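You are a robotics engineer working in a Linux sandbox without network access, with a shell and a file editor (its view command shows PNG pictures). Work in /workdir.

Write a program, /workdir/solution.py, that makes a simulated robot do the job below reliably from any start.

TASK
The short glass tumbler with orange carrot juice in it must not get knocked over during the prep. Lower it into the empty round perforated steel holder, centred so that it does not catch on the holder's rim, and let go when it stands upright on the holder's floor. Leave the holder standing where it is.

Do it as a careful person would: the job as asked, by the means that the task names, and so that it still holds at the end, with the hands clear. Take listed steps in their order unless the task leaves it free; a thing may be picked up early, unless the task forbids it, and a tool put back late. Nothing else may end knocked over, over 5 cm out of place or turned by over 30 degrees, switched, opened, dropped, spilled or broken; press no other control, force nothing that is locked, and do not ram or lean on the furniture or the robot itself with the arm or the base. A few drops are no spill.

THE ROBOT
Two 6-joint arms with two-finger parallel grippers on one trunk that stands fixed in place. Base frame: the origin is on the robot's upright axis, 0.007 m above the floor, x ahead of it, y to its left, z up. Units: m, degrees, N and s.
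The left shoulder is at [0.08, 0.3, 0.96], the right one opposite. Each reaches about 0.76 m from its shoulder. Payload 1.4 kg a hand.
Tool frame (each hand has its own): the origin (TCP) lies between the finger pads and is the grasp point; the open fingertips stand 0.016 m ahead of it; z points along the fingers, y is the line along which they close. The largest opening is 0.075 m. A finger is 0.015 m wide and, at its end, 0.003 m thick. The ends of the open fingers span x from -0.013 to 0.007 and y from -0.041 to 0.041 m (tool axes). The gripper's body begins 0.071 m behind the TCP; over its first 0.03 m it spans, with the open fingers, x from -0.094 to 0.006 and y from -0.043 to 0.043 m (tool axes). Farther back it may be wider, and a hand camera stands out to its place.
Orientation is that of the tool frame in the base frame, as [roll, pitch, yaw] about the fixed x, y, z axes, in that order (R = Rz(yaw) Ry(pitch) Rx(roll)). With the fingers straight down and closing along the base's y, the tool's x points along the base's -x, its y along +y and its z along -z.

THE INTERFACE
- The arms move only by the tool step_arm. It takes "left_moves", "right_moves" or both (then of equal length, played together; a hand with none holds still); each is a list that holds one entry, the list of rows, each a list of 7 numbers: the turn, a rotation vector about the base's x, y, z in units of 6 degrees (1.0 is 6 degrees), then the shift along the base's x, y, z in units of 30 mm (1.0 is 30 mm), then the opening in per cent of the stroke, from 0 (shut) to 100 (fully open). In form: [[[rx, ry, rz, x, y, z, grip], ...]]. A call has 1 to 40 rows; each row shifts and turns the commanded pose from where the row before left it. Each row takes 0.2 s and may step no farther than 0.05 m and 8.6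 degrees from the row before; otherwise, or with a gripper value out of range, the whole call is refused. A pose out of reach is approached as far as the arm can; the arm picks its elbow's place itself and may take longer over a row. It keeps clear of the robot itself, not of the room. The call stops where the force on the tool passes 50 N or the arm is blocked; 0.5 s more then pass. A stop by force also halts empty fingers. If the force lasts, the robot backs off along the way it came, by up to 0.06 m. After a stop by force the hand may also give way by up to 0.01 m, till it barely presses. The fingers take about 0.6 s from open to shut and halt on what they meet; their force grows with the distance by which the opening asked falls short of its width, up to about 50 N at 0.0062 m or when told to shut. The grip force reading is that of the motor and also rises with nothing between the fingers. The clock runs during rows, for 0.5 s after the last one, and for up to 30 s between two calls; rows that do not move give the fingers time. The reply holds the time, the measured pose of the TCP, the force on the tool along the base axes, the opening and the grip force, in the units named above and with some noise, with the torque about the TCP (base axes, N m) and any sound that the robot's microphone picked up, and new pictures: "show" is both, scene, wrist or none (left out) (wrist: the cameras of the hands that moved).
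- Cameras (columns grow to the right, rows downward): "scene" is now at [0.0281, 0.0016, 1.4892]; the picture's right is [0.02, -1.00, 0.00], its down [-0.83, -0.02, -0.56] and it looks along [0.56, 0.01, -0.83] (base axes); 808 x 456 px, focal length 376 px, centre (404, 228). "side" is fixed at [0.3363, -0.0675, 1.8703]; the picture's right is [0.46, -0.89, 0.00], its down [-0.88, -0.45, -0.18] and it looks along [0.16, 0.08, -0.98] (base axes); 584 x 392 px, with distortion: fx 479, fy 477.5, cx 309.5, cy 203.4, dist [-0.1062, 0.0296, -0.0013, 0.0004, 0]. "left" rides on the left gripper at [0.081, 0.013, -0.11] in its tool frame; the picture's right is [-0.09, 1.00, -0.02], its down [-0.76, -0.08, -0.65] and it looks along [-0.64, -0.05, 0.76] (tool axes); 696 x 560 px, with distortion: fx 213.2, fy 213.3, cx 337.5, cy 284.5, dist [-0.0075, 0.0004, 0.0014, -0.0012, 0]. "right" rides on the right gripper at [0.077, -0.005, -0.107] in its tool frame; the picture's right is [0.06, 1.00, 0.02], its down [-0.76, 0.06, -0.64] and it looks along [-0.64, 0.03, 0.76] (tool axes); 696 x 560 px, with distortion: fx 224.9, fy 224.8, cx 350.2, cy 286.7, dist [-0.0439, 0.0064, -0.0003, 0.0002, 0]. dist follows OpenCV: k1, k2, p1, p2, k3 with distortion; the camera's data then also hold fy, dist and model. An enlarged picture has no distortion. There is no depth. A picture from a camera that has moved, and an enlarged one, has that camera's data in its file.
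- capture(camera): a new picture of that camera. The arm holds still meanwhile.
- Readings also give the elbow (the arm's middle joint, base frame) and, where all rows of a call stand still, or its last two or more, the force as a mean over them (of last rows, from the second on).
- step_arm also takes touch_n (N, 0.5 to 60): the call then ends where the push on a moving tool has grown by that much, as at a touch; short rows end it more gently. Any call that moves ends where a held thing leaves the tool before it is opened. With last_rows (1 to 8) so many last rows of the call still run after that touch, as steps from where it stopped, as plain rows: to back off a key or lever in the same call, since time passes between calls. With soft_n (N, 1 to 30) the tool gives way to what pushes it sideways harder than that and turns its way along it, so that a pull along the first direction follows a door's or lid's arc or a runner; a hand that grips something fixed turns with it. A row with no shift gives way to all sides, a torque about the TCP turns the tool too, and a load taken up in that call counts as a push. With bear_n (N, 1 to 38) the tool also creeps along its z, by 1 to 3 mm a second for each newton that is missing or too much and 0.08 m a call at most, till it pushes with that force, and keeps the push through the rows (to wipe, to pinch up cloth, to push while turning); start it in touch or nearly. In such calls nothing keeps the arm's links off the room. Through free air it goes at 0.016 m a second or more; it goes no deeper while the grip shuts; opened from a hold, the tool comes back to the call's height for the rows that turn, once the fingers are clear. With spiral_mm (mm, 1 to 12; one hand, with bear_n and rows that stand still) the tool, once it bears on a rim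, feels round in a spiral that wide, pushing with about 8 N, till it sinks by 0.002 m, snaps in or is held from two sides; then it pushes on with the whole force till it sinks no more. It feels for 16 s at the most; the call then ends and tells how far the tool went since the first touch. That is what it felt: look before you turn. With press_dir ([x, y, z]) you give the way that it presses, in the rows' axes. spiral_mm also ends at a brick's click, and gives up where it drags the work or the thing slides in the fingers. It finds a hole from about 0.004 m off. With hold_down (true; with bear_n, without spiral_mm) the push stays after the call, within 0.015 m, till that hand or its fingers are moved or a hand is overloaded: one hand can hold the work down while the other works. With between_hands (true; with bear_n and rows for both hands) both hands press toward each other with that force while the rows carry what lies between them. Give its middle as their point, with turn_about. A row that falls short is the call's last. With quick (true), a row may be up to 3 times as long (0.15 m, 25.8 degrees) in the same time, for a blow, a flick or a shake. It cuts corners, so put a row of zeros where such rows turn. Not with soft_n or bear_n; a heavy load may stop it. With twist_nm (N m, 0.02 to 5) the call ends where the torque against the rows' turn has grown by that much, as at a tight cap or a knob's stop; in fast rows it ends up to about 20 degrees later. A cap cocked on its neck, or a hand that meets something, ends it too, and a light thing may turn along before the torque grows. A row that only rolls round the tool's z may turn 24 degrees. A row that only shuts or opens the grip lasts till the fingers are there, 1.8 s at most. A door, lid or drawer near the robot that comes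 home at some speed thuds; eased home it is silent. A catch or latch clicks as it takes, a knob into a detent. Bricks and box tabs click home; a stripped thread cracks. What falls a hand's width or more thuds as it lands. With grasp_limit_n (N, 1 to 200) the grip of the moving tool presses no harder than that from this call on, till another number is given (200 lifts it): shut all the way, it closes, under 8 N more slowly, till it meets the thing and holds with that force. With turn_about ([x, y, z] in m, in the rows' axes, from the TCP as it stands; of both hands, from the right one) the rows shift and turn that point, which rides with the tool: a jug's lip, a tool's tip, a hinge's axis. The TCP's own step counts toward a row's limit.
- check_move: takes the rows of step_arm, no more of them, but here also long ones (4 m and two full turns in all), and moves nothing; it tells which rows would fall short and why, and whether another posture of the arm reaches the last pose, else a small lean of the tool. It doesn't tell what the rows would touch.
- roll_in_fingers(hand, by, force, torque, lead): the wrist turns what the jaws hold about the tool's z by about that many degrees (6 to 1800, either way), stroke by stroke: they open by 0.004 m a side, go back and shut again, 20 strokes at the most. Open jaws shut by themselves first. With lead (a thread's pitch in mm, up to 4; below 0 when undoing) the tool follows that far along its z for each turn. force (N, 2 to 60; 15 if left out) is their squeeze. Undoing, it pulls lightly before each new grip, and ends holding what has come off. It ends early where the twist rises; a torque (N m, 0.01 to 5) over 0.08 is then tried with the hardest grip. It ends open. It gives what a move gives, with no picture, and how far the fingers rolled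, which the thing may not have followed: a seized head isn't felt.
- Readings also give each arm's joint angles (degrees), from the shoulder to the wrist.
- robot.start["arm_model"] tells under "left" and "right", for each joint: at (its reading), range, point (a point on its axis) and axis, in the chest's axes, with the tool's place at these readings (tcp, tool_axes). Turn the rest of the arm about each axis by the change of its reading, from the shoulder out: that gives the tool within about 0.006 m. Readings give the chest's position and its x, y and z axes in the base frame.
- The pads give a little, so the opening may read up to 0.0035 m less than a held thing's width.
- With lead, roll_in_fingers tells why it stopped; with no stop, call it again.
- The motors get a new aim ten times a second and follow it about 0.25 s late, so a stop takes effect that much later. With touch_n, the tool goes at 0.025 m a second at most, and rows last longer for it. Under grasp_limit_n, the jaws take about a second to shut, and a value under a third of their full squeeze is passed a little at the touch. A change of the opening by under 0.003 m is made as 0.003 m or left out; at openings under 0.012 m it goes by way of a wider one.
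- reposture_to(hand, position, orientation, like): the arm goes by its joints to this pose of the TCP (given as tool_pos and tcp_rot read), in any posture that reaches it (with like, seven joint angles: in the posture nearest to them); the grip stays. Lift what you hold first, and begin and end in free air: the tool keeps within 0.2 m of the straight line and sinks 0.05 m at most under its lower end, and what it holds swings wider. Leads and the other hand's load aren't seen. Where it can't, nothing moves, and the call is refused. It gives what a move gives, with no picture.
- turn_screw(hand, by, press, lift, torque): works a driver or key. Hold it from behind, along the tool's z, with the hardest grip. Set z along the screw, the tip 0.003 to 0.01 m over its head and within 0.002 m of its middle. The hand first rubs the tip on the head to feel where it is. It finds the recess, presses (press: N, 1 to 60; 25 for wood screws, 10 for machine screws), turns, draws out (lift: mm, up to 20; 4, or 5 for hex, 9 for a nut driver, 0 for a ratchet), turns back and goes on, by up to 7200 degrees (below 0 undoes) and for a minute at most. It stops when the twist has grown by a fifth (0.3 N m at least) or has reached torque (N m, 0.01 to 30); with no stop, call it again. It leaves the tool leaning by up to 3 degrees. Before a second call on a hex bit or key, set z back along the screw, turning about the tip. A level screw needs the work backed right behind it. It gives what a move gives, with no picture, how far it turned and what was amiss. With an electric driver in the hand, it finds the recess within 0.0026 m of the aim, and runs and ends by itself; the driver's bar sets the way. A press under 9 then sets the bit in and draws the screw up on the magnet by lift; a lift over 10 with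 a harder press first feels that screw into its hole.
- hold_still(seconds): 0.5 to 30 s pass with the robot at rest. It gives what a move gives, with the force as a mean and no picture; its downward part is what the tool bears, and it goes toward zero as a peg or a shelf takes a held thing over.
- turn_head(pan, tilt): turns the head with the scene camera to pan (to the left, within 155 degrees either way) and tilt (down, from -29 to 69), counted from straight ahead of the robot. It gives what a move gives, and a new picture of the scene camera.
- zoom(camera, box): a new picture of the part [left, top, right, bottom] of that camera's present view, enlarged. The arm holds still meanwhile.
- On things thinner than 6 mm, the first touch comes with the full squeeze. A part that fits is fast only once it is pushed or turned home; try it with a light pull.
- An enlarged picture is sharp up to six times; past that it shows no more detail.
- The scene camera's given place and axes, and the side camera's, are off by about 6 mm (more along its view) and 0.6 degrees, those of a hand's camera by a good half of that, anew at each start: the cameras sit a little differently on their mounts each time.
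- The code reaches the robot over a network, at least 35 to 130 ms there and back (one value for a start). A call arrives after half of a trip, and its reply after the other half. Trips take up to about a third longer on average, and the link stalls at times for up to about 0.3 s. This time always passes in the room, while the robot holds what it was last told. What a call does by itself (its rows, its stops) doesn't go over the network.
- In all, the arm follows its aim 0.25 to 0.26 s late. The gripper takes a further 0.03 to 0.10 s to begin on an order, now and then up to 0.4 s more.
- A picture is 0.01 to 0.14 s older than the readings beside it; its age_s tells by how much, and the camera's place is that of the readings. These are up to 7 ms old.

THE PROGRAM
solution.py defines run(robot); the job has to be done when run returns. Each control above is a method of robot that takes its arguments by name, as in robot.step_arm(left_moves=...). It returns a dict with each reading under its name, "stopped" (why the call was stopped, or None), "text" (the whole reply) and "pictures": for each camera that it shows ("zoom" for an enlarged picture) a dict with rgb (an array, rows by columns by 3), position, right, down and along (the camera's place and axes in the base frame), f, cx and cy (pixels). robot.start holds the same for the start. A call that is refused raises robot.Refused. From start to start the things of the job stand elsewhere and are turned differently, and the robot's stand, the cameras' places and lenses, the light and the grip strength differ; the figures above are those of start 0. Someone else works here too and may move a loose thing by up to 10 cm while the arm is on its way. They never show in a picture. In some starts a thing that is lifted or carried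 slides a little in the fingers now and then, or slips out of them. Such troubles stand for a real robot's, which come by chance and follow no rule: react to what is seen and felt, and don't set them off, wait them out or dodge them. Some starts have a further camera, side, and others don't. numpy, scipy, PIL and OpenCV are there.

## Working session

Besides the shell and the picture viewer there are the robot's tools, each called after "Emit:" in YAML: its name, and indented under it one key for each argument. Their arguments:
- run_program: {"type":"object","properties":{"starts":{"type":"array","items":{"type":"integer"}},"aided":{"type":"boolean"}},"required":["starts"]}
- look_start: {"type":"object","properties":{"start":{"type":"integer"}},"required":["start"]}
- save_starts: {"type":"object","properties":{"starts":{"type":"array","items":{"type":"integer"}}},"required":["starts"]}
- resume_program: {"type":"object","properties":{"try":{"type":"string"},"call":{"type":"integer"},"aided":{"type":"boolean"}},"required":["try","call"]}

Start 0 reads:
t: 0.0
left_tool_pos: [0.3039, 0.3005, 0.8885]
left_tcp_rot: [-179.7, -0.4, 179.9]
left_contact_force: [0.0, -0.1, 0.0]
left_moment: [0.0, 0.02, 0.0]
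left_grip_width: 0.075
left_finger_force: 0.0
left_joint angles: [-0.3, 7.6, 0.0, 117.8, 55.0, 89.7, -0.3]
left_elbow: [0.1152, 0.3, 1.2221]
right_tool_pos: [0.3029, -0.3001, 0.8841]
right_tcp_rot: [-179.7, -0.5, -179.5]
right_contact_force: [-1.3, -0.7, 0.4]
right_moment: [0.03, -0.01, 0.01]
right_grip_width: 0.075
right_finger_force: 0.0
right_joint angles: [0.3, 8.0, 0.0, 118.5, 54.0, 90.3, -0.2]
right_elbow: [0.1171, -0.3001, 1.2211]
chest position: [0.0, 0.0, 0.96]
chest axes: [[1.0, 0.0, 0.0], [0.0, 1.0, 0.0], [0.0, 0.0, 1.0]]
head pan, tilt: [1.2, 56.2]
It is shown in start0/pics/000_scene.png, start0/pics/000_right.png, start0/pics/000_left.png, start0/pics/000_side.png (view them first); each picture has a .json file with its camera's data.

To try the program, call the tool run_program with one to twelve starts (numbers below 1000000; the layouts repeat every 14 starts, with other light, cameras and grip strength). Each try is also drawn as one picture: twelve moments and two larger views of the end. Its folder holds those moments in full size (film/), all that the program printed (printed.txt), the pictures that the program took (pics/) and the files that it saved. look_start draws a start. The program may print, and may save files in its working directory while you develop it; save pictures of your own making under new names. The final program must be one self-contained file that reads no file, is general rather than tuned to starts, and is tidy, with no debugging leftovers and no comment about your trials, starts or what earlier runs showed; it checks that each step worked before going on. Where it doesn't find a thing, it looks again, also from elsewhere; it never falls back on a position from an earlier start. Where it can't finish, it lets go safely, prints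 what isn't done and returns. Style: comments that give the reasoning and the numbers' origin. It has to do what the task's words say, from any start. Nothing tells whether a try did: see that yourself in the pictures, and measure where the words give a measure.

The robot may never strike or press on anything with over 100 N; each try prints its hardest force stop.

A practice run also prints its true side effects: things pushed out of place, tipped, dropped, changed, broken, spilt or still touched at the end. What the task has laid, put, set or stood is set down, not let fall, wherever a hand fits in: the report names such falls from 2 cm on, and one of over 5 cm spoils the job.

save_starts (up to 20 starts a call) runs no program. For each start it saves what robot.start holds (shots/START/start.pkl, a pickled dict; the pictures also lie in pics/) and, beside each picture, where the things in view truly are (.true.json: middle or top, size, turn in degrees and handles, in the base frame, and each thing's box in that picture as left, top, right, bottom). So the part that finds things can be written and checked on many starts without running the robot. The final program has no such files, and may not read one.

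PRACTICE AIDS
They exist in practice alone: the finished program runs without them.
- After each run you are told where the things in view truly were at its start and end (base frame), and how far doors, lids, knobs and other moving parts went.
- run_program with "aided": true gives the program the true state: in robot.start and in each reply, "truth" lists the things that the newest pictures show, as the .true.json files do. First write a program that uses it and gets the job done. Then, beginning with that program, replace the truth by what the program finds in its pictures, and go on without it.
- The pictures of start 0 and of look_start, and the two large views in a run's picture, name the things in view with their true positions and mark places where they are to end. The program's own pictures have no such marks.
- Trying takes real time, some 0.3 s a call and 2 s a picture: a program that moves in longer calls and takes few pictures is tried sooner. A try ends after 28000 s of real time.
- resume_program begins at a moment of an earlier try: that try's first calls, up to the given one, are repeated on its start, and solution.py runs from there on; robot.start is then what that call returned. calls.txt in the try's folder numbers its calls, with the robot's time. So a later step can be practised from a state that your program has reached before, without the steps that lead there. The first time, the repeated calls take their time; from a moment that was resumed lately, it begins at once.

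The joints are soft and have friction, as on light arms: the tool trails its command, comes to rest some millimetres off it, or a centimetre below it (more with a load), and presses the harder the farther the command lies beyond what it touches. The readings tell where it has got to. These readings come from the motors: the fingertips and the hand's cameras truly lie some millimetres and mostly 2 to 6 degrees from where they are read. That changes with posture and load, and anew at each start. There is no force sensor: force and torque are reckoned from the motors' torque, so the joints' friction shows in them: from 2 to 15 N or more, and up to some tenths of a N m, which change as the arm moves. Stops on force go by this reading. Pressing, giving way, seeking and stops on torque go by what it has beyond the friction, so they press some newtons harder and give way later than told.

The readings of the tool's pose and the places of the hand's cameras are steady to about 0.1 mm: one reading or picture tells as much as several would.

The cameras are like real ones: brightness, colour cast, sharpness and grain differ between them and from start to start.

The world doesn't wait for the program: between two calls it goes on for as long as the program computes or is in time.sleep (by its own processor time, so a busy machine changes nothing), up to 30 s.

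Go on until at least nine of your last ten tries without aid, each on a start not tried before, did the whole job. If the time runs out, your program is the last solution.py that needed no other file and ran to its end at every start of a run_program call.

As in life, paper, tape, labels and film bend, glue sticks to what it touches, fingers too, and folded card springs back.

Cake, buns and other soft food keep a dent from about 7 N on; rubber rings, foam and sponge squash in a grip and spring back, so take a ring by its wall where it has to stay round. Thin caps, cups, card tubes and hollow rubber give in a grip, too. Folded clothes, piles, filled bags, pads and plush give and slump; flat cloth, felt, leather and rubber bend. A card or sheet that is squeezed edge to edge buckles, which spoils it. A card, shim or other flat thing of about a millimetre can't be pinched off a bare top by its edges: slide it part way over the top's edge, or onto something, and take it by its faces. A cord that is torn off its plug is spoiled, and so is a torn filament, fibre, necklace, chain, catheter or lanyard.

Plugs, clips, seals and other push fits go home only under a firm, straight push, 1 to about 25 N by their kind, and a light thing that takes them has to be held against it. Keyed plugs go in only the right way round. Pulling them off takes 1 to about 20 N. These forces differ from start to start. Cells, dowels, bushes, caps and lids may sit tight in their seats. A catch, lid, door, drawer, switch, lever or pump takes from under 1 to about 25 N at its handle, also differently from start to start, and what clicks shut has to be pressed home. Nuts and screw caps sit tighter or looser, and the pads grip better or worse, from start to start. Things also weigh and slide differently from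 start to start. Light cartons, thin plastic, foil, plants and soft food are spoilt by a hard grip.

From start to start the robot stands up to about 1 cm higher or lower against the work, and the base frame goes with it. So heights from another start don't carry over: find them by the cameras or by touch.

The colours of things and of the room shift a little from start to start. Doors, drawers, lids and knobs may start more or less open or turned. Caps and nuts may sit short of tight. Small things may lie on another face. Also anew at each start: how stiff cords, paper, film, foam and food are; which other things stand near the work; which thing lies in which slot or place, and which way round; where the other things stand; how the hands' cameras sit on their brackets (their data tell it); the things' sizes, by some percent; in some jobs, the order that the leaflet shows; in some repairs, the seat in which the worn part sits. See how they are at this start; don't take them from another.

```bash
cd /workdir && ls -laR . | head -50 && cat start0/pics/*.json | head -100; nproc; python3 -c "import cv2, scipy, numpy; print(cv2.__version__, scipy.__version__, numpy.__version__)"; pip list 2>/dev/null | head -50
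```

```text
.:
total 16
drwxr-xr-x  4 agent agent 4096 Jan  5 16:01 .
drwxr-xr-x 22 root  root  4096 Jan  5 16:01 ..
drwxr-xr-x  2 agent agent 4096 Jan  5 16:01 pics
drwxr-xr-x  3 agent agent 4096 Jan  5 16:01 start0

./pics:
total 8
drwxr-xr-x 2 agent agent 4096 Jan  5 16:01 .
drwxr-xr-x 4 agent agent 4096 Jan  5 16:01 ..

./start0:
total 12
drwxr-xr-x 3 agent agent 4096 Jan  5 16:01 .
drwxr-xr-x 4 agent agent 4096 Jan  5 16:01 ..
drwxr-xr-x 2 agent agent 4096 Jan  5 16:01 pics

./start0/pics:
total 2224
drwxr-xr-x 2 agent agent   4096 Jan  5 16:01 .
drwxr-xr-x 3 agent agent   4096 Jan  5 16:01 ..
-rw-r--r-- 1 agent agent    276 Jan  1  1970 000_left.json
-rw-r--r-- 1 agent agent 558951 Jan  1  1970 000_left.png
-rw-r--r-- 1 agent agent    279 Jan  1  1970 000_right.json
-rw-r--r-- 1 agent agent 574207 Jan  1  1970 000_right.png
-rw-r--r-- 1 agent agent    197 Jan  1  1970 000_scene.json
-rw-r--r-- 1 agent agent 654741 Jan  1  1970 000_scene.png
-rw-r--r-- 1 agent agent    277 Jan  1  1970 000_side.json
-rw-r--r-- 1 agent agent 454770 Jan  1  1970 000_side.png
{"position": [0.2235, 0.3149, 0.9983], "right": [0.0957, 0.9954, 0.0124], "down": [0.7617, -0.0812, 0.6428], "along": [0.6407, -0.052, -0.766], "f": 213.2, "cx": 337.5, "cy": 284.5, "fy": 213.3, "dist": [-0.0075, 0.0004, 0.0014, -0.0012, 0], "model": "radial", "age_s": 0.037}{"position": [0.2257, -0.3059, 0.9915], "right": [-0.0726, 0.9971, -0.0234], "down": [0.7662, 0.0708, 0.6387], "along": [0.6384, 0.0285, -0.7691], "f": 224.9, "cx": 350.2, "cy": 286.7, "fy": 224.8, "dist": [-0.0439, 0.0064, -0.0003, 0.0002, 0], "model": "radial", "age_s": 0.041}{"position": [0.0281, 0.0016, 1.4892], "right": [0.0207, -0.9998, 0.0], "down": [-0.8308, -0.0172, -0.5563], "along": [0.5562, 0.0115, -0.831], "f": 376.4, "cx": 404.0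, "cy": 228.0, "age_s": 0.019}{"position": [0.3363, -0.0675, 1.8703], "right": [0.4557, -0.8901, 0.0], "down": [-0.8756, -0.4483, -0.1799], "along": [0.1602, 0.082, -0.9837], "f": 479.0, "cx": 309.5, "cy": 203.4, "fy": 477.5, "dist": [-0.1062, 0.0296, -0.0013, 0.0004, 0], "model": "radial", "age_s": 0.017}2
4.12.0 1.16.1 2.3.5
```

View /workdir/start0/pics/000_scene.png

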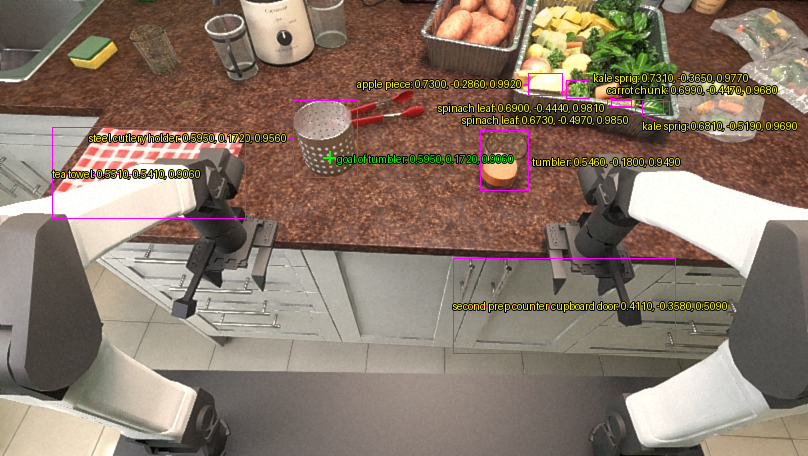

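View /workdir/start0/pics/000_right.png

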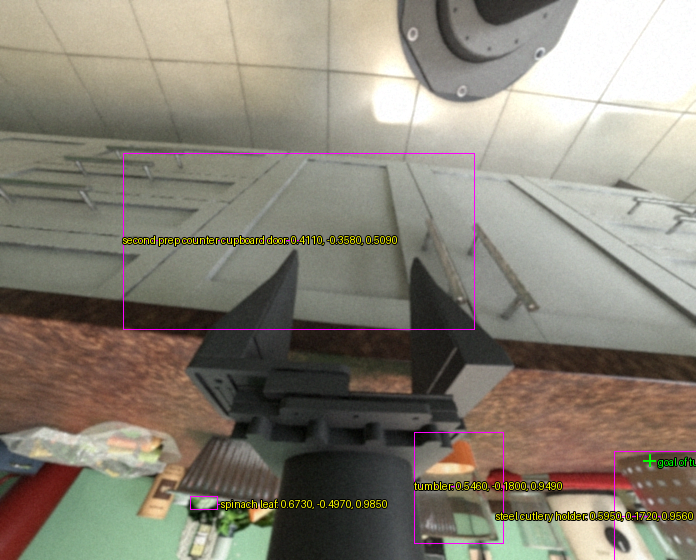

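View /workdir/start0/pics/000_left.png

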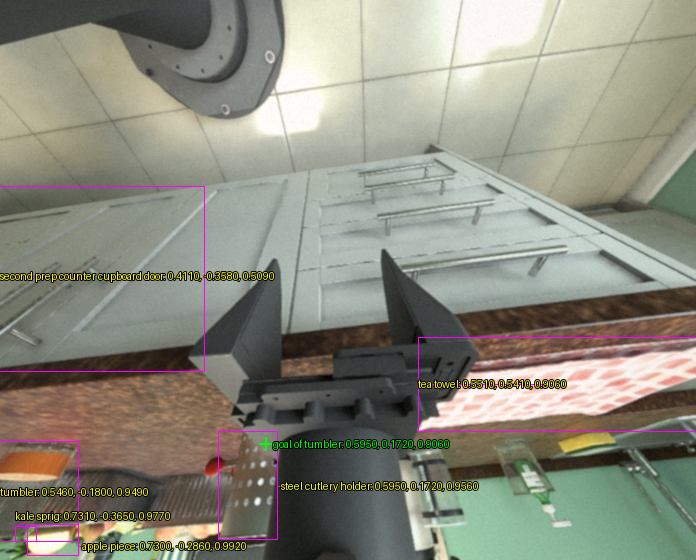

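View /workdir/start0/pics/000_side.png

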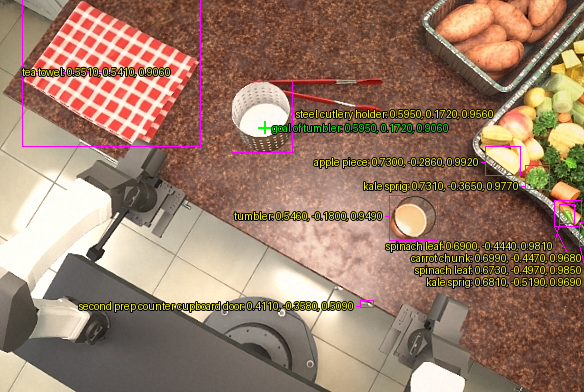

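Emit:
save_starts:
  starts: [0,1,2,3,4,5,6,7,8,9,10,11,12,13,14,15,16,17,18,19]

```text
shots/0: start.pkl, pics/000_scene.true.json, pics/000_right.true.json, pics/000_left.true.json, pics/000_side.true.json
shots/1: start.pkl, pics/000_scene.true.json, pics/000_right.true.json, pics/000_left.true.json, pics/000_side.true.json
shots/2: start.pkl, pics/000_scene.true.json, pics/000_right.true.json, pics/000_left.true.json, pics/000_side.true.json
shots/3: start.pkl, pics/000_scene.true.json, pics/000_right.true.json, pics/000_left.true.json, pics/000_side.true.json
shots/4: start.pkl, pics/000_scene.true.json, pics/000_right.true.json, pics/000_left.true.json, pics/000_side.true.json
shots/5: start.pkl, pics/000_scene.true.json, pics/000_right.true.json, pics/000_left.true.json, pics/000_side.true.json
shots/6: start.pkl, pics/000_scene.true.json, pics/000_right.true.json, pics/000_left.true.json, pics/000_side.true.json
shots/7: start.pkl, pics/000_scene.true.json, pics/000_right.true.json, pics/000_left.true.json, pics/000_side.true.json
shots/8: start.pkl, pics/000_scene.true.json, pics/000_right.true.json, pics/000_left.true.json, pics/000_side.true.json
shots/9: start.pkl, pics/000_scene.true.json, pics/000_right.true.json, pics/000_left.true.json, pics/000_side.true.json
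shots/10: start.pkl, pics/000_scene.true.json, pics/000_right.true.json, pics/000_left.true.json, pics/000_side.true.json
shots/11: start.pkl, pics/000_scene.true.json, pics/000_right.true.json, pics/000_left.true.json, pics/000_side.true.json
shots/12: start.pkl, pics/000_scene.true.json, pics/000_right.true.json, pics/000_left.true.json, pics/000_side.true.json
shots/13: start.pkl, pics/000_scene.true.json, pics/000_right.true.json, pics/000_left.true.json, pics/000_side.true.json
shots/14: start.pkl, pics/000_scene.true.json, pics/000_right.true.json, pics/000_left.true.json, pics/000_side.true.json
shots/15: start.pkl, pics/000_scene.true.json, pics/000_right.true.json, pics/000_left.true.json, pics/000_side.true.json
shots/16: start.pkl, pics/000_scene.true.json, pics/000_right.true.json, pics/000_left.true.json, pics/000_side.true.json
shots/17: start.pkl, pics/000_scene.true.json, pics/000_right.true.json, pics/000_left.true.json, pics/000_side.true.json
shots/18: start.pkl, pics/000_scene.true.json, pics/000_right.true.json, pics/000_left.true.json, pics/000_side.true.json
shots/19: start.pkl, pics/000_scene.true.json, pics/000_right.true.json, pics/000_left.true.json, pics/000_side.true.json
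```

```bash
cd /workdir && ls shots/0 shots/0/pics; cat shots/0/pics/000_scene.true.json; echo; python3 -c "
import pickle
d=pickle.load(open('shots/0/start.pkl','rb'))
for k,v in d.items():
    if k=='pictures':
        for c,p in v.items(): print(c,{a:(b if a!='rgb' else b.shape) for a,b in p.items()})
    else: print(k,repr(v))
"; python3 -c "import matplotlib" ; python3 -c "import sklearn"; python3 -c "import torch"; which gcc g++; free -g
```

```text
shots/0:
pics
start.pkl

shots/0/pics:
000_left.json
000_left.png
000_left.true.json
000_right.json
000_right.png
000_right.true.json
000_scene.json
000_scene.png
000_scene.true.json
000_side.json
000_side.png
000_side.true.json
{"time_s": 0.0, "things": [{"name": "tumbler", "centre": [0.546, -0.18, 0.949], "size": [0.08, 0.078, 0.092], "yaw": -161.0, "tilt": 0, "foot_top_z": [0.903, 0.995], "box": [480, 130, 528, 190]}, {"name": "cutlery holder", "top": [0.595, 0.172, 0.906], "size": [0.07, 0.07], "yaw": -146.0}, {"name": "steel cutlery holder", "centre": [0.595, 0.172, 0.956], "size": [0.11, 0.11, 0.106], "yaw": -146.0, "tilt": 0, "foot_top_z": [0.903, 1.009], "box": [293, 100, 357, 177]}, {"name": "tea towel", "centre": [0.551, 0.541, 0.906], "corners": [[0.663, 0.375, 0.904], [0.674, 0.702, 0.904], [0.446, 0.709, 0.905], [0.432, 0.378, 0.904]], "top_z": 0.92, "own_corners": [[0.432, 0.378, 0.904], [0.436, 0.38, 0.906], [0.435, 0.386, 0.907], [0.436, 0.391, 0.909]], "lies_open": 0.26, "box": [52, 127, 245, 218]}, {"name": "second prep counter cupboard door", "centre": [0.411, -0.358, 0.509], "handles": [[0.37, -0.197, 0.749]], "moves": "turns", "axis": [0.0, 0.0, 1.0], "pivot": [0.396, -0.554, 0.507], "now": 0.0, "shut_open": [0.0, 94.0], "box": [453, 258, 675, 353]}, {"name": "spinach leaf", "centre": [0.69, -0.444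, 0.981], "size": [0.042, 0.017, 0.007], "yaw": -127.0, "tilt": 13, "foot_top_z": [0.973, 0.99], "box": [611, 100, 631, 106]}, {"name": "carrot chunk", "centre": [0.699, -0.447, 0.968], "size": [0.059, 0.026, 0.025], "yaw": -112.0, "tilt": 16, "foot_top_z": [0.947, 0.989], "box": [607, 99, 635, 107]}, {"name": "spinach leaf", "centre": [0.673, -0.497, 0.985], "size": [0.053, 0.029, 0.013], "yaw": -115.0, "tilt": 23, "foot_top_z": [0.971, 0.999], "box": [635, 99, 663, 113]}, {"name": "apple piece", "centre": [0.73, -0.286, 0.992], "size": [0.067, 0.053, 0.035], "yaw": -101.0, "tilt": 98, "foot_top_z": [0.961, 1.022], "box": [528, 73, 562, 95]}, {"name": "kale sprig", "centre": [0.731, -0.365, 0.977], "size": [0.048, 0.046, 0.042], "yaw": -76.0, "tilt": 19, "foot_top_z": [0.948, 1.007], "box": [566, 80, 589, 98]}, {"name": "kale sprig", "centre": [0.681, -0.519, 0.969], "size": [0.055, 0.045, 0.036], "yaw": -80.0, "tilt": 16, "foot_top_z": [0.943, 0.995], "box": [642, 101, 669, 115]}]}
stopped None
text 't: 0.0\nleft_tool_pos: [0.3039, 0.3005, 0.8885]\nleft_tcp_rot: [-179.7, -0.4, 179.9]\nleft_contact_force: [0.0, -0.1, 0.0]\nleft_moment: [0.0, 0.02, 0.0]\nleft_grip_width: 0.075\nleft_finger_force: 0.0\nleft_joint angles: [-0.3, 7.6, 0.0, 117.8, 55.0, 89.7, -0.3]\nleft_elbow: [0.1152, 0.3, 1.2221]\nright_tool_pos: [0.3029, -0.3001, 0.8841]\nright_tcp_rot: [-179.7, -0.5, -179.5]\nright_contact_force: [-1.3, -0.7, 0.4]\nright_moment: [0.03, -0.01, 0.01]\nright_grip_width: 0.075\nright_finger_force: 0.0\nright_joint angles: [0.3, 8.0, 0.0, 118.5, 54.0, 90.3, -0.2]\nright_elbow: [0.1171, -0.3001, 1.2211]\nchest position: [0.0, 0.0, 0.96]\nchest axes: [[1.0, 0.0, 0.0], [0.0, 1.0, 0.0], [0.0, 0.0, 1.0]]\nhead pan, tilt: [1.2, 56.2]'
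t 0.0
left_tool_pos [0.3039, 0.3005, 0.8885]
left_tcp_rot [-179.7, -0.4, 179.9]
left_contact_force [0.0, -0.1, 0.0]
left_moment [0.0, 0.02, 0.0]
left_grip_width 0.075
left_finger_force 0.0
left_joint angles [-0.3, 7.6, 0.0, 117.8, 55.0, 89.7, -0.3]
left_elbow [0.1152, 0.3, 1.2221]
right_tool_pos [0.3029, -0.3001, 0.8841]
right_tcp_rot [-179.7, -0.5, -179.5]
right_contact_force [-1.3, -0.7, 0.4]
right_moment [0.03, -0.01, 0.01]
right_grip_width 0.075
right_finger_force 0.0
right_joint angles [0.3, 8.0, 0.0, 118.5, 54.0, 90.3, -0.2]
right_elbow [0.1171, -0.3001, 1.2211]
chest position [0.0, 0.0, 0.96]
chest axes [[1.0, 0.0, 0.0], [0.0, 1.0, 0.0], [0.0, 0.0, 1.0]]
head pan, tilt [1.2, 56.2]
scene {'position': array([0.0281, 0.0016, 1.4892]), 'right': array([ 0.0207, -0.9998,  0.    ]), 'down': array([-0.8308, -0.0172, -0.5563]), 'along': array([ 0.5562,  0.0115, -0.831 ]), 'f': 376.4, 'cx': 404.0, 'cy': 228.0, 'age_s': 0.019, 'rgb': (456, 808, 3)}
right {'position': array([ 0.2257, -0.3059,  0.9915]), 'right': array([-0.0726,  0.9971, -0.0234]), 'down': array([0.7662, 0.0708, 0.6387]), 'along': array([ 0.6384,  0.0285, -0.7691]), 'f': 224.9, 'cx': 350.2, 'cy': 286.7, 'fy': 224.8, 'dist': array([-0.0439,  0.0064, -0.0003,  0.0002,  0.    ]), 'model': 'radial', 'age_s': 0.041, 'rgb': (560, 696, 3)}
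left {'position': array([0.2235, 0.3149, 0.9983]), 'right': array([0.0957, 0.9954, 0.0124]), 'down': array([ 0.7617, -0.0812,  0.6428]), 'along': array([ 0.6407, -0.052 , -0.766 ]), 'f': 213.2, 'cx': 337.5, 'cy': 284.5, 'fy': 213.3, 'dist': array([-0.0075,  0.0004,  0.0014, -0.0012,  0.    ]), 'model': 'radial', 'age_s': 0.037, 'rgb': (560, 696, 3)}
side {'position': array([ 0.3363, -0.0675,  1.8703]), 'right': array([ 0.4557, -0.8901,  0.    ]), 'down': array([-0.8756, -0.4483, -0.1799]), 'along': array([ 0.1602,  0.082 , -0.9837]), 'f': 479.0, 'cx': 309.5, 'cy': 203.4, 'fy': 477.5, 'dist': array([-0.1062,  0.0296, -0.0013,  0.0004,  0.    ]), 'model': 'radial', 'age_s': 0.017, 'rgb': (392, 584, 3)}
arm_model {'left': {'at': [-0.26, 7.62, 0.0, 117.79, 54.97, 89.73, -0.32], 'range': [[-148.0, 173.0], [-88.0, 118.0], [0.0, 0.0], [2.0, 175.0], [-88.0, 88.0], [2.0, 178.0], [-118.0, 118.0]], 'point': [[0.06, 0.3, -0.0409], [0.08, 0.3001, 0.0], [0.08, 0.3001, 0.0], [0.115, 0.3002, 0.2617], [0.3494, 0.3013, 0.1686], [0.3884, 0.3015, 0.0944], [0.3487, 0.3012, 0.0593]], 'axis': [[0.0, 0.0, -1.0], [-0.0046, 1.0, 0.0], [0.0, 0.0, 0.0], [-0.0046, 1.0, 0.0], [-0.0046, 1.0, 0.0], [1.0, 0.0046, -0.0066], [0.0065, 0.0048, 1.0]], 'slides': [False, False, False, False, False, False, False], 'tcp': [0.3039, 0.3006, -0.0714], 'tool_axes': [[-1.0, 0.0009, 0.0065], [0.0009, 1.0, -0.0048], [-0.0065, -0.0048, -1.0]]}, 'right': {'at': [0.29, 7.95, 0.0, 118.54, 54.05, 90.32, -0.21], 'range': [[-148.0, 173.0], [-88.0, 118.0], [0.0, 0.0], [2.0, 175.0], [-88.0, 88.0], [2.0, 178.0], [-118.0, 118.0]], 'point': [[0.06, -0.3, -0.0409], [0.08, -0.2999, 0.0], [0.08, -0.2999, 0.0], [0.1165, -0.2997, 0.2615], [0.3492, -0.2985, 0.164], [0.388, -0.2983, 0.0896], [0.3481, -0.2987, 0.0547]], 'axis': [[0.0, 0.0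, 1.0], [-0.0051, 1.0, 0.0], [0.0, 0.0, 0.0], [-0.0051, 1.0, 0.0], [-0.0051, 1.0, 0.0], [-0.9999, -0.0051, 0.0094], [-0.0094, -0.0056, -0.9999]], 'slides': [False, False, False, False, False, False, False], 'tcp': [0.3029, -0.2999, -0.0759], 'tool_axes': [[-0.9999, -0.0087, 0.0094], [-0.0087, 0.9999, -0.0056], [-0.0094, -0.0056, -0.9999]]}}
               total        used        free      shared  buff/cache   available
Mem:               3           0           3           0           0           3
Swap:              0           0           0Traceback (most recent call last):
  File "<string>", line 1, in <module>
    import matplotlib
ModuleNotFoundError: No module named 'matplotlib'
Traceback (most recent call last):
  File "<string>", line 1, in <module>
    import sklearn
ModuleNotFoundError: No module named 'sklearn'
Traceback (most recent call last):
  File "<string>", line 1, in <module>
    import torch
ModuleNotFoundError: No module named 'torch'
which: no gcc in (/usr/local/sbin:/usr/local/bin:/usr/sbin:/usr/bin:/sbin:/bin)
which: no g++ in (/usr/local/sbin:/usr/local/bin:/usr/sbin:/usr/bin:/sbin:/bin)
```

```bash
cd /workdir && cat > ls_starts.py <<'E'
import json,pickle,sys,glob,os
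import numpy as np, cv2
ids=sorted(int(os.path.basename(p)) for p in glob.glob('shots/*'))
for s in ids:
    d=pickle.load(open(f'shots/{s}/start.pkl','rb'))
    th={}
    for f in glob.glob(f'shots/{s}/pics/*.true.json'):
        for t in json.load(open(f))['things']: th[t['name']]=t
    a=th['tumbler'];b=th['steel cutlery holder']
    print(s,a['centre'],a['size'],a['foot_top_z'],b['centre'],b['size'],b['foot_top_z'],th['cutlery holder']['size'],list(d['pictures']),d['head pan, tilt'],d['left_tool_pos'])
    if len(sys.argv)>1: print('    ',[(k,v.get('centre')) for k,v in th.items()])
E
python3 ls_starts.py; python3 ls_starts.py 1 | grep '^   ' | cut -c1-700; mkdir -p my; python3 -c "
import cv2,numpy as np
ims=[cv2.imread(f'shots/{s}/pics/000_scene.png') for s in range(20)]
print([i.shape for i in ims])
ims=[cv2.resize(i,(808,456))[:300] for i in ims]
for k in range(2):
    cv2.imwrite(f'my/m{k}.png',np.vstack([np.hstack(ims[k*10+2*j:k*10+2*j+2]) for j in range(5)]))
"
```

```text
0 [0.546, -0.18, 0.949] [0.08, 0.078, 0.092] [0.903, 0.995] [0.595, 0.172, 0.956] [0.11, 0.11, 0.106] [0.903, 1.009] [0.07, 0.07] ['scene', 'right', 'left', 'side'] [1.2, 56.2] [0.3039, 0.3005, 0.8885]
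1 [0.477, -0.093, 0.948] [0.08, 0.078, 0.092] [0.902, 0.994] [0.459, 0.089, 0.955] [0.11, 0.11, 0.106] [0.902, 1.008] [0.07, 0.07] ['scene', 'right', 'left', 'side'] [-1.6, 56.4] [0.3068, 0.3005, 1.0331]
2 [0.625, -0.076, 0.966] [0.08, 0.078, 0.092] [0.92, 1.012] [0.467, 0.044, 0.973] [0.11, 0.11, 0.106] [0.92, 1.026] [0.07, 0.07] ['scene', 'right', 'left', 'side'] [3.6, 48.2] [0.3058, 0.2981, 1.0329]
3 [0.448, -0.003, 0.965] [0.08, 0.078, 0.092] [0.919, 1.011] [0.513, 0.154, 0.972] [0.11, 0.11, 0.106] [0.919, 1.025] [0.07, 0.07] ['scene', 'right', 'left', 'side'] [-18.4, 47.7] [0.3051, 0.3013, 1.032]
4 [0.542, -0.007, 0.96] [0.08, 0.078, 0.092] [0.914, 1.006] [0.532, 0.165, 0.967] [0.11, 0.11, 0.106] [0.914, 1.02] [0.07, 0.07] ['scene', 'right', 'left', 'side'] [-14.7, 52.7] [0.3062, 0.2978, 1.033]
5 [0.48, -0.061, 0.959] [0.08, 0.078, 0.092] [0.913, 1.005] [0.499, 0.232, 0.966] [0.11, 0.11, 0.106] [0.913, 1.019] [0.07, 0.07] ['scene', 'right', 'left', 'side'] [13.5, 49.3] [0.2345, 0.4606, 1.034]
6 [0.658, -0.226, 0.965] [0.08, 0.078, 0.092] [0.919, 1.011] [0.613, 0.07, 0.972] [0.11, 0.11, 0.106] [0.919, 1.025] [0.07, 0.07] ['scene', 'right', 'left', 'side'] [-16.6, 41.0] [0.3958, 0.3032, 0.8869]
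7 [0.642, -0.15, 0.951] [0.08, 0.078, 0.092] [0.905, 0.997] [0.496, -0.08, 0.958] [0.11, 0.11, 0.106] [0.905, 1.011] [0.07, 0.07] ['scene', 'right', 'left', 'side'] [0.4, 48.9] [0.3069, 0.3022, 0.885]
8 [0.426, -0.08, 0.956] [0.08, 0.078, 0.092] [0.91, 1.002] [0.545, 0.22, 0.963] [0.11, 0.11, 0.106] [0.91, 1.016] [0.07, 0.07] ['scene', 'right', 'left', 'side'] [-14.7, 56.3] [0.2368, 0.4623, 1.034]
9 [0.628, -0.109, 0.955] [0.08, 0.078, 0.092] [0.909, 1.001] [0.609, 0.107, 0.962] [0.11, 0.11, 0.106] [0.909, 1.015] [0.07, 0.07] ['scene', 'right', 'left', 'side'] [-5.9, 43.3] [0.3963, 0.3011, 0.8844]
10 [0.611, -0.196, 0.95] [0.08, 0.078, 0.092] [0.904, 0.996] [0.615, 0.128, 0.957] [0.11, 0.11, 0.106] [0.904, 1.009] [0.07, 0.07] ['scene', 'right', 'left', 'side'] [-2.9, 33.6] [0.396, 0.2996, 0.8856]
11 [0.468, -0.1, 0.958] [0.08, 0.078, 0.092] [0.912, 1.004] [0.452, 0.144, 0.965] [0.11, 0.11, 0.106] [0.912, 1.018] [0.07, 0.07] ['scene', 'right', 'left', 'side'] [9.8, 59.8] [0.2367, 0.4627, 1.0344]
12 [0.568, 0.004, 0.96] [0.08, 0.078, 0.092] [0.914, 1.006] [0.566, 0.124, 0.967] [0.11, 0.11, 0.106] [0.914, 1.02] [0.07, 0.07] ['scene', 'right', 'left', 'side'] [18.7, 40.0] [0.3057, 0.3002, 1.0331]
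13 [0.55, 0.018, 0.954] [0.08, 0.078, 0.092] [0.908, 1.0] [0.507, 0.308, 0.961] [0.11, 0.11, 0.106] [0.908, 1.014] [0.07, 0.07] ['scene', 'right', 'left', 'side'] [28.5, 45.8] [0.237, 0.4628, 1.0343]
14 [0.546, -0.18, 0.949] [0.08, 0.078, 0.092] [0.903, 0.995] [0.595, 0.172, 0.956] [0.11, 0.11, 0.106] [0.903, 1.009] [0.07, 0.07] ['scene', 'right', 'left', 'side'] [14.0, 45.4] [0.3042, 0.3001, 0.8882]
15 [0.477, -0.093, 0.948] [0.08, 0.078, 0.092] [0.902, 0.994] [0.459, 0.089, 0.955] [0.11, 0.11, 0.106] [0.902, 1.008] [0.07, 0.07] ['scene', 'right', 'left', 'side'] [8.1, 55.2] [0.3061, 0.2998, 1.0334]
16 [0.625, -0.076, 0.966] [0.08, 0.078, 0.092] [0.92, 1.012] [0.467, 0.044, 0.973] [0.11, 0.11, 0.106] [0.92, 1.026] [0.07, 0.07] ['scene', 'right', 'left', 'side'] [-5.0, 49.5] [0.3058, 0.302, 1.0326]
     [('tumbler', [0.546, -0.18, 0.949]), ('cutlery holder', None), ('steel cutlery holder', [0.595, 0.172, 0.956]), ('tea towel', [0.551, 0.541, 0.906]), ('second prep counter cupboard door', [0.411, -0.358, 0.509]), ('spinach leaf', [0.673, -0.497, 0.985]), ('carrot chunk', [0.699, -0.447, 0.968]), ('apple piece', [0.73, -0.286, 0.992]), ('kale sprig', [0.681, -0.519, 0.969])]
     [('tumbler', [0.477, -0.093, 0.948]), ('cutlery holder', None), ('measuring jug', [0.486, -0.366, 0.974]), ('steel cutlery holder', [0.459, 0.089, 0.955]), ('tea towel', [0.502, 0.544, 0.904]), ('tongs', [0.657, 0.186, 0.917]), ('spinach leaf', [0.649, -0.439, 0.981]), ('kale sprig', [0.67, -0.482, 0.945]), ('carrot chunk', [0.658, -0.443, 0.968])]
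     [('tumbler', [0.625, -0.076, 0.966]), ('cutlery holder', None), ('water bottle', [0.498, 0.236, 1.007]), ('white bottle cap', [0.498, 0.236, 1.089]), ('steel cutlery holder', [0.467, 0.044, 0.973]), ('tea towel', [0.508, 0.572, 0.923]), ('deli tub lid', [0.53, -0.269, 1.012]), ('spinach leaf', [0.61, -0.417, 0.999]), ('small deli tub', [0.53, -0.269, 0.966]), ('kale sprig', [0.629, -0.461, 0.964]), ('carrot chunk', [0.648, -0.402, 0.996]), ('tongs', [0.703, 0.168, 0.935])]
     [('tumbler', [0.448, -0.003, 0.965]), ('cutlery holder', None), ('cooking spray can', [0.5, 0.357, 1.018]), ('grey spray cap', [0.5, 0.357, 1.106]), ('steel cutlery holder', [0.513, 0.154, 0.972]), ('marker pen', [0.348, -0.694, 0.928]), ('tongs', [0.691, 0.389, 0.934]), ('spinach leaf', [0.635, -0.293, 1.001]), ('kale sprig', [0.641, -0.316, 0.985])]
     [('tumbler', [0.542, -0.007, 0.96]), ('cutlery holder', None), ('steel cutlery holder', [0.532, 0.165, 0.967]), ('tea towel', [0.503, 0.571, 0.917]), ('olive oil bottle', [0.69, 0.338, 1.011]), ('green oil cap', [0.69, 0.338, 1.1]), ('spinach leaf', [0.669, -0.41, 0.992]), ('kale sprig', [0.661, -0.485, 0.98]), ('carrot chunk', [0.677, -0.413, 0.979])]
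     [('tumbler', [0.48, -0.061, 0.959]), ('cutlery holder', None), ('tea towel', [0.471, 0.618, 0.916]), ('steel cutlery holder', [0.499, 0.232, 0.966]), ('second prep counter cupboard door', [0.415, -0.29, 0.519]), ('spinach leaf', [0.701, -0.349, 0.992]), ('carrot chunk', [0.736, -0.329, 0.989]), ('kale sprig', [0.744, -0.294, 0.966])]
     [('tumbler', [0.658, -0.226, 0.965]), ('cutlery holder', None), ('measuring jug', [0.617, -0.473, 0.992]), ('steel cutlery holder', [0.613, 0.07, 0.972]), ('tea towel', [0.663, 0.523, 0.922]), ('second prep counter cupboard door', [0.521, -0.375, 0.524])]
     [('tumbler', [0.642, -0.15, 0.951]), ('cutlery holder', None), ('steel cutlery holder', [0.496, -0.08, 0.958]), ('tea towel', [0.573, 0.52, 0.908]), ('second prep counter cupboard door', [0.39, -0.371, 0.511]), ('apple piece', [0.733, -0.29, 0.947]), ('spinach leaf', [0.665, -0.47, 0.985]), ('kale sprig', [0.71, -0.393, 0.979]), ('carrot chunk', [0.673, -0.474, 0.971])]
     [('tumbler', [0.426, -0.08, 0.956]), ('cutlery holder', None), ('salt lid', [0.465, 0.378, 1.045]), ('salt canister', [0.465, 0.378, 0.977]), ('tea towel', [0.458, 0.649, 0.913]), ('second prep counter cupboard door', [0.402, -0.259, 0.515]), ('steel cutlery holder', [0.545, 0.22, 0.963]), ('spinach leaf', [0.676, -0.373, 0.992]), ('carrot chunk', [0.723, -0.299, 0.986]), ('kale sprig', [0.731, -0.264, 0.963]), ('apple piece', [0.713, -0.159, 0.999])]
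     [('tumbler', [0.628, -0.109, 0.955]), ('cutlery holder', None), ('steel cutlery holder', [0.609, 0.107, 0.962]), ('tea towel', [0.649, 0.549, 0.912]), ('pulp cup', [0.796, 0.179, 0.966]), ('second prep counter cupboard door', [0.619, -0.361, 0.514])]
     [('tumbler', [0.611, -0.196, 0.95]), ('cutlery holder', None), ('red pitcher', [0.591, -0.45, 1.032]), ('steel cutlery holder', [0.615, 0.128, 0.957]), ('pitcher lid', [0.574, -0.433, 1.175]), ('second prep counter cupboard door', [0.504, -0.331, 0.509]), ('tea towel', [0.706, 0.556, 0.906]), ('spinach leaf', [0.776, -0.436, 0.983]), ('carrot chunk', [0.814, -0.422, 0.98]), ('olive oil bottle', [0.78, -0.104, 1.0]), ('apple piece', [0.827, -0.282, 0.992]), ('kale sprig', [0.828, -0.389, 0.956])]
     [('tumbler', [0.468, -0.1, 0.958]), ('cutlery holder', None), ('deli tub lid', [0.45, 0.341, 1.004]), ('small deli tub', [0.45, 0.341, 0.959]), ('tea towel', [0.461, 0.607, 0.915]), ('cotton candy', [0.568, -0.266, 1.004]), ('second prep counter cupboard door', [0.444, -0.302, 0.518]), ('steel cutlery holder', [0.452, 0.144, 0.965]), ('pulp cup', [0.66, -0.092, 0.966]), ('spinach leaf', [0.723, -0.404, 0.994])]
     [('tumbler', [0.568, 0.004, 0.96]), ('cutlery holder', None), ('salt lid', [0.498, 0.332, 1.049]), ('salt canister', [0.498, 0.332, 0.981]), ('steel cutlery holder', [0.566, 0.124, 0.967]), ('marker pen', [0.358, -0.763, 0.923]), ('spinach leaf', [0.646, -0.298, 0.992]), ('kale sprig', [0.671, -0.369, 1.005]), ('tongs', [0.724, 0.244, 0.929]), ('carrot chunk', [0.654, -0.301, 0.978])]
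     [('tumbler', [0.55, 0.018, 0.954]), ('cutlery holder', None), ('steel cutlery holder', [0.507, 0.308, 0.961]), ('tea towel', [0.459, 0.687, 0.91]), ('second prep counter cupboard door', [0.428, -0.222, 0.513]), ('spinach leaf', [0.716, -0.273, 0.986]), ('kale sprig', [0.741, -0.314, 0.951]), ('carrot chunk', [0.724, -0.276, 0.973])]
     [('tumbler', [0.546, -0.18, 0.949]), ('cutlery holder', None), ('steel cutlery holder', [0.595, 0.172, 0.956]), ('tea towel', [0.551, 0.541, 0.906]), ('second prep counter cupboard door', [0.411, -0.358, 0.509]), ('spinach leaf', [0.673, -0.497, 0.985]), ('carrot chunk', [0.699, -0.447, 0.968]), ('apple piece', [0.73, -0.286, 0.992]), ('kale sprig', [0.739, -0.393, 0.956])]
     [('tumbler', [0.477, -0.093, 0.948]), ('cutlery holder', None), ('measuring jug', [0.486, -0.366, 0.974]), ('steel cutlery holder', [0.459, 0.089, 0.955]), ('tea towel', [0.502, 0.544, 0.904]), ('tongs', [0.657, 0.186, 0.917]), ('spinach leaf', [0.649, -0.439, 0.981]), ('kale sprig', [0.67, -0.482, 0.945]), ('carrot chunk', [0.658, -0.443, 0.968])]
     [('tumbler', [0.625, -0.076, 0.966]), ('cutlery holder', None), ('water bottle', [0.498, 0.236, 1.007]), ('white bottle cap', [0.498, 0.236, 1.089]), ('steel cutlery holder', [0.467, 0.044, 0.973]), ('tea towel', [0.508, 0.572, 0.923]), ('deli tub lid', [0.53, -0.269, 1.012]), ('spinach leaf', [0.61, -0.417, 0.999]), ('small deli tub', [0.53, -0.269, 0.966]), ('kale sprig', [0.629, -0.461, 0.964]), ('carrot chunk', [0.648, -0.402, 0.996]), ('tongs', [0.703, 0.168, 0.935])]
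[(456, 808, 3), (456, 808, 3), (456, 808, 3), (456, 808, 3), (456, 808, 3), (456, 808, 3), (456, 808, 3), (456, 808, 3), (456, 808, 3), (456, 808, 3), (456, 808, 3), (456, 808, 3), (456, 808, 3), (456, 808, 3), (456, 808, 3), (456, 808, 3), (456, 808, 3), (456, 808, 3), (456, 808, 3), (456, 808, 3)]Traceback (most recent call last):
  File "/workdir/ls_starts.py", line 10, in <module>
    print(s,a['centre'],a['size'],a['foot_top_z'],b['centre'],b['size'],b['foot_top_z'],th['cutlery holder']['size'],list(d['pictures']),d['head pan, tilt'],d['left_tool_pos'])
                                                                                        ~~^^^^^^^^^^^^^^^^^^
KeyError: 'cutlery holder'
Traceback (most recent call last):
  File "/workdir/ls_starts.py", line 10, in <module>
    print(s,a['centre'],a['size'],a['foot_top_z'],b['centre'],b['size'],b['foot_top_z'],th['cutlery holder']['size'],list(d['pictures']),d['head pan, tilt'],d['left_tool_pos'])
                                                                                        ~~^^^^^^^^^^^^^^^^^^
KeyError: 'cutlery holder'
```

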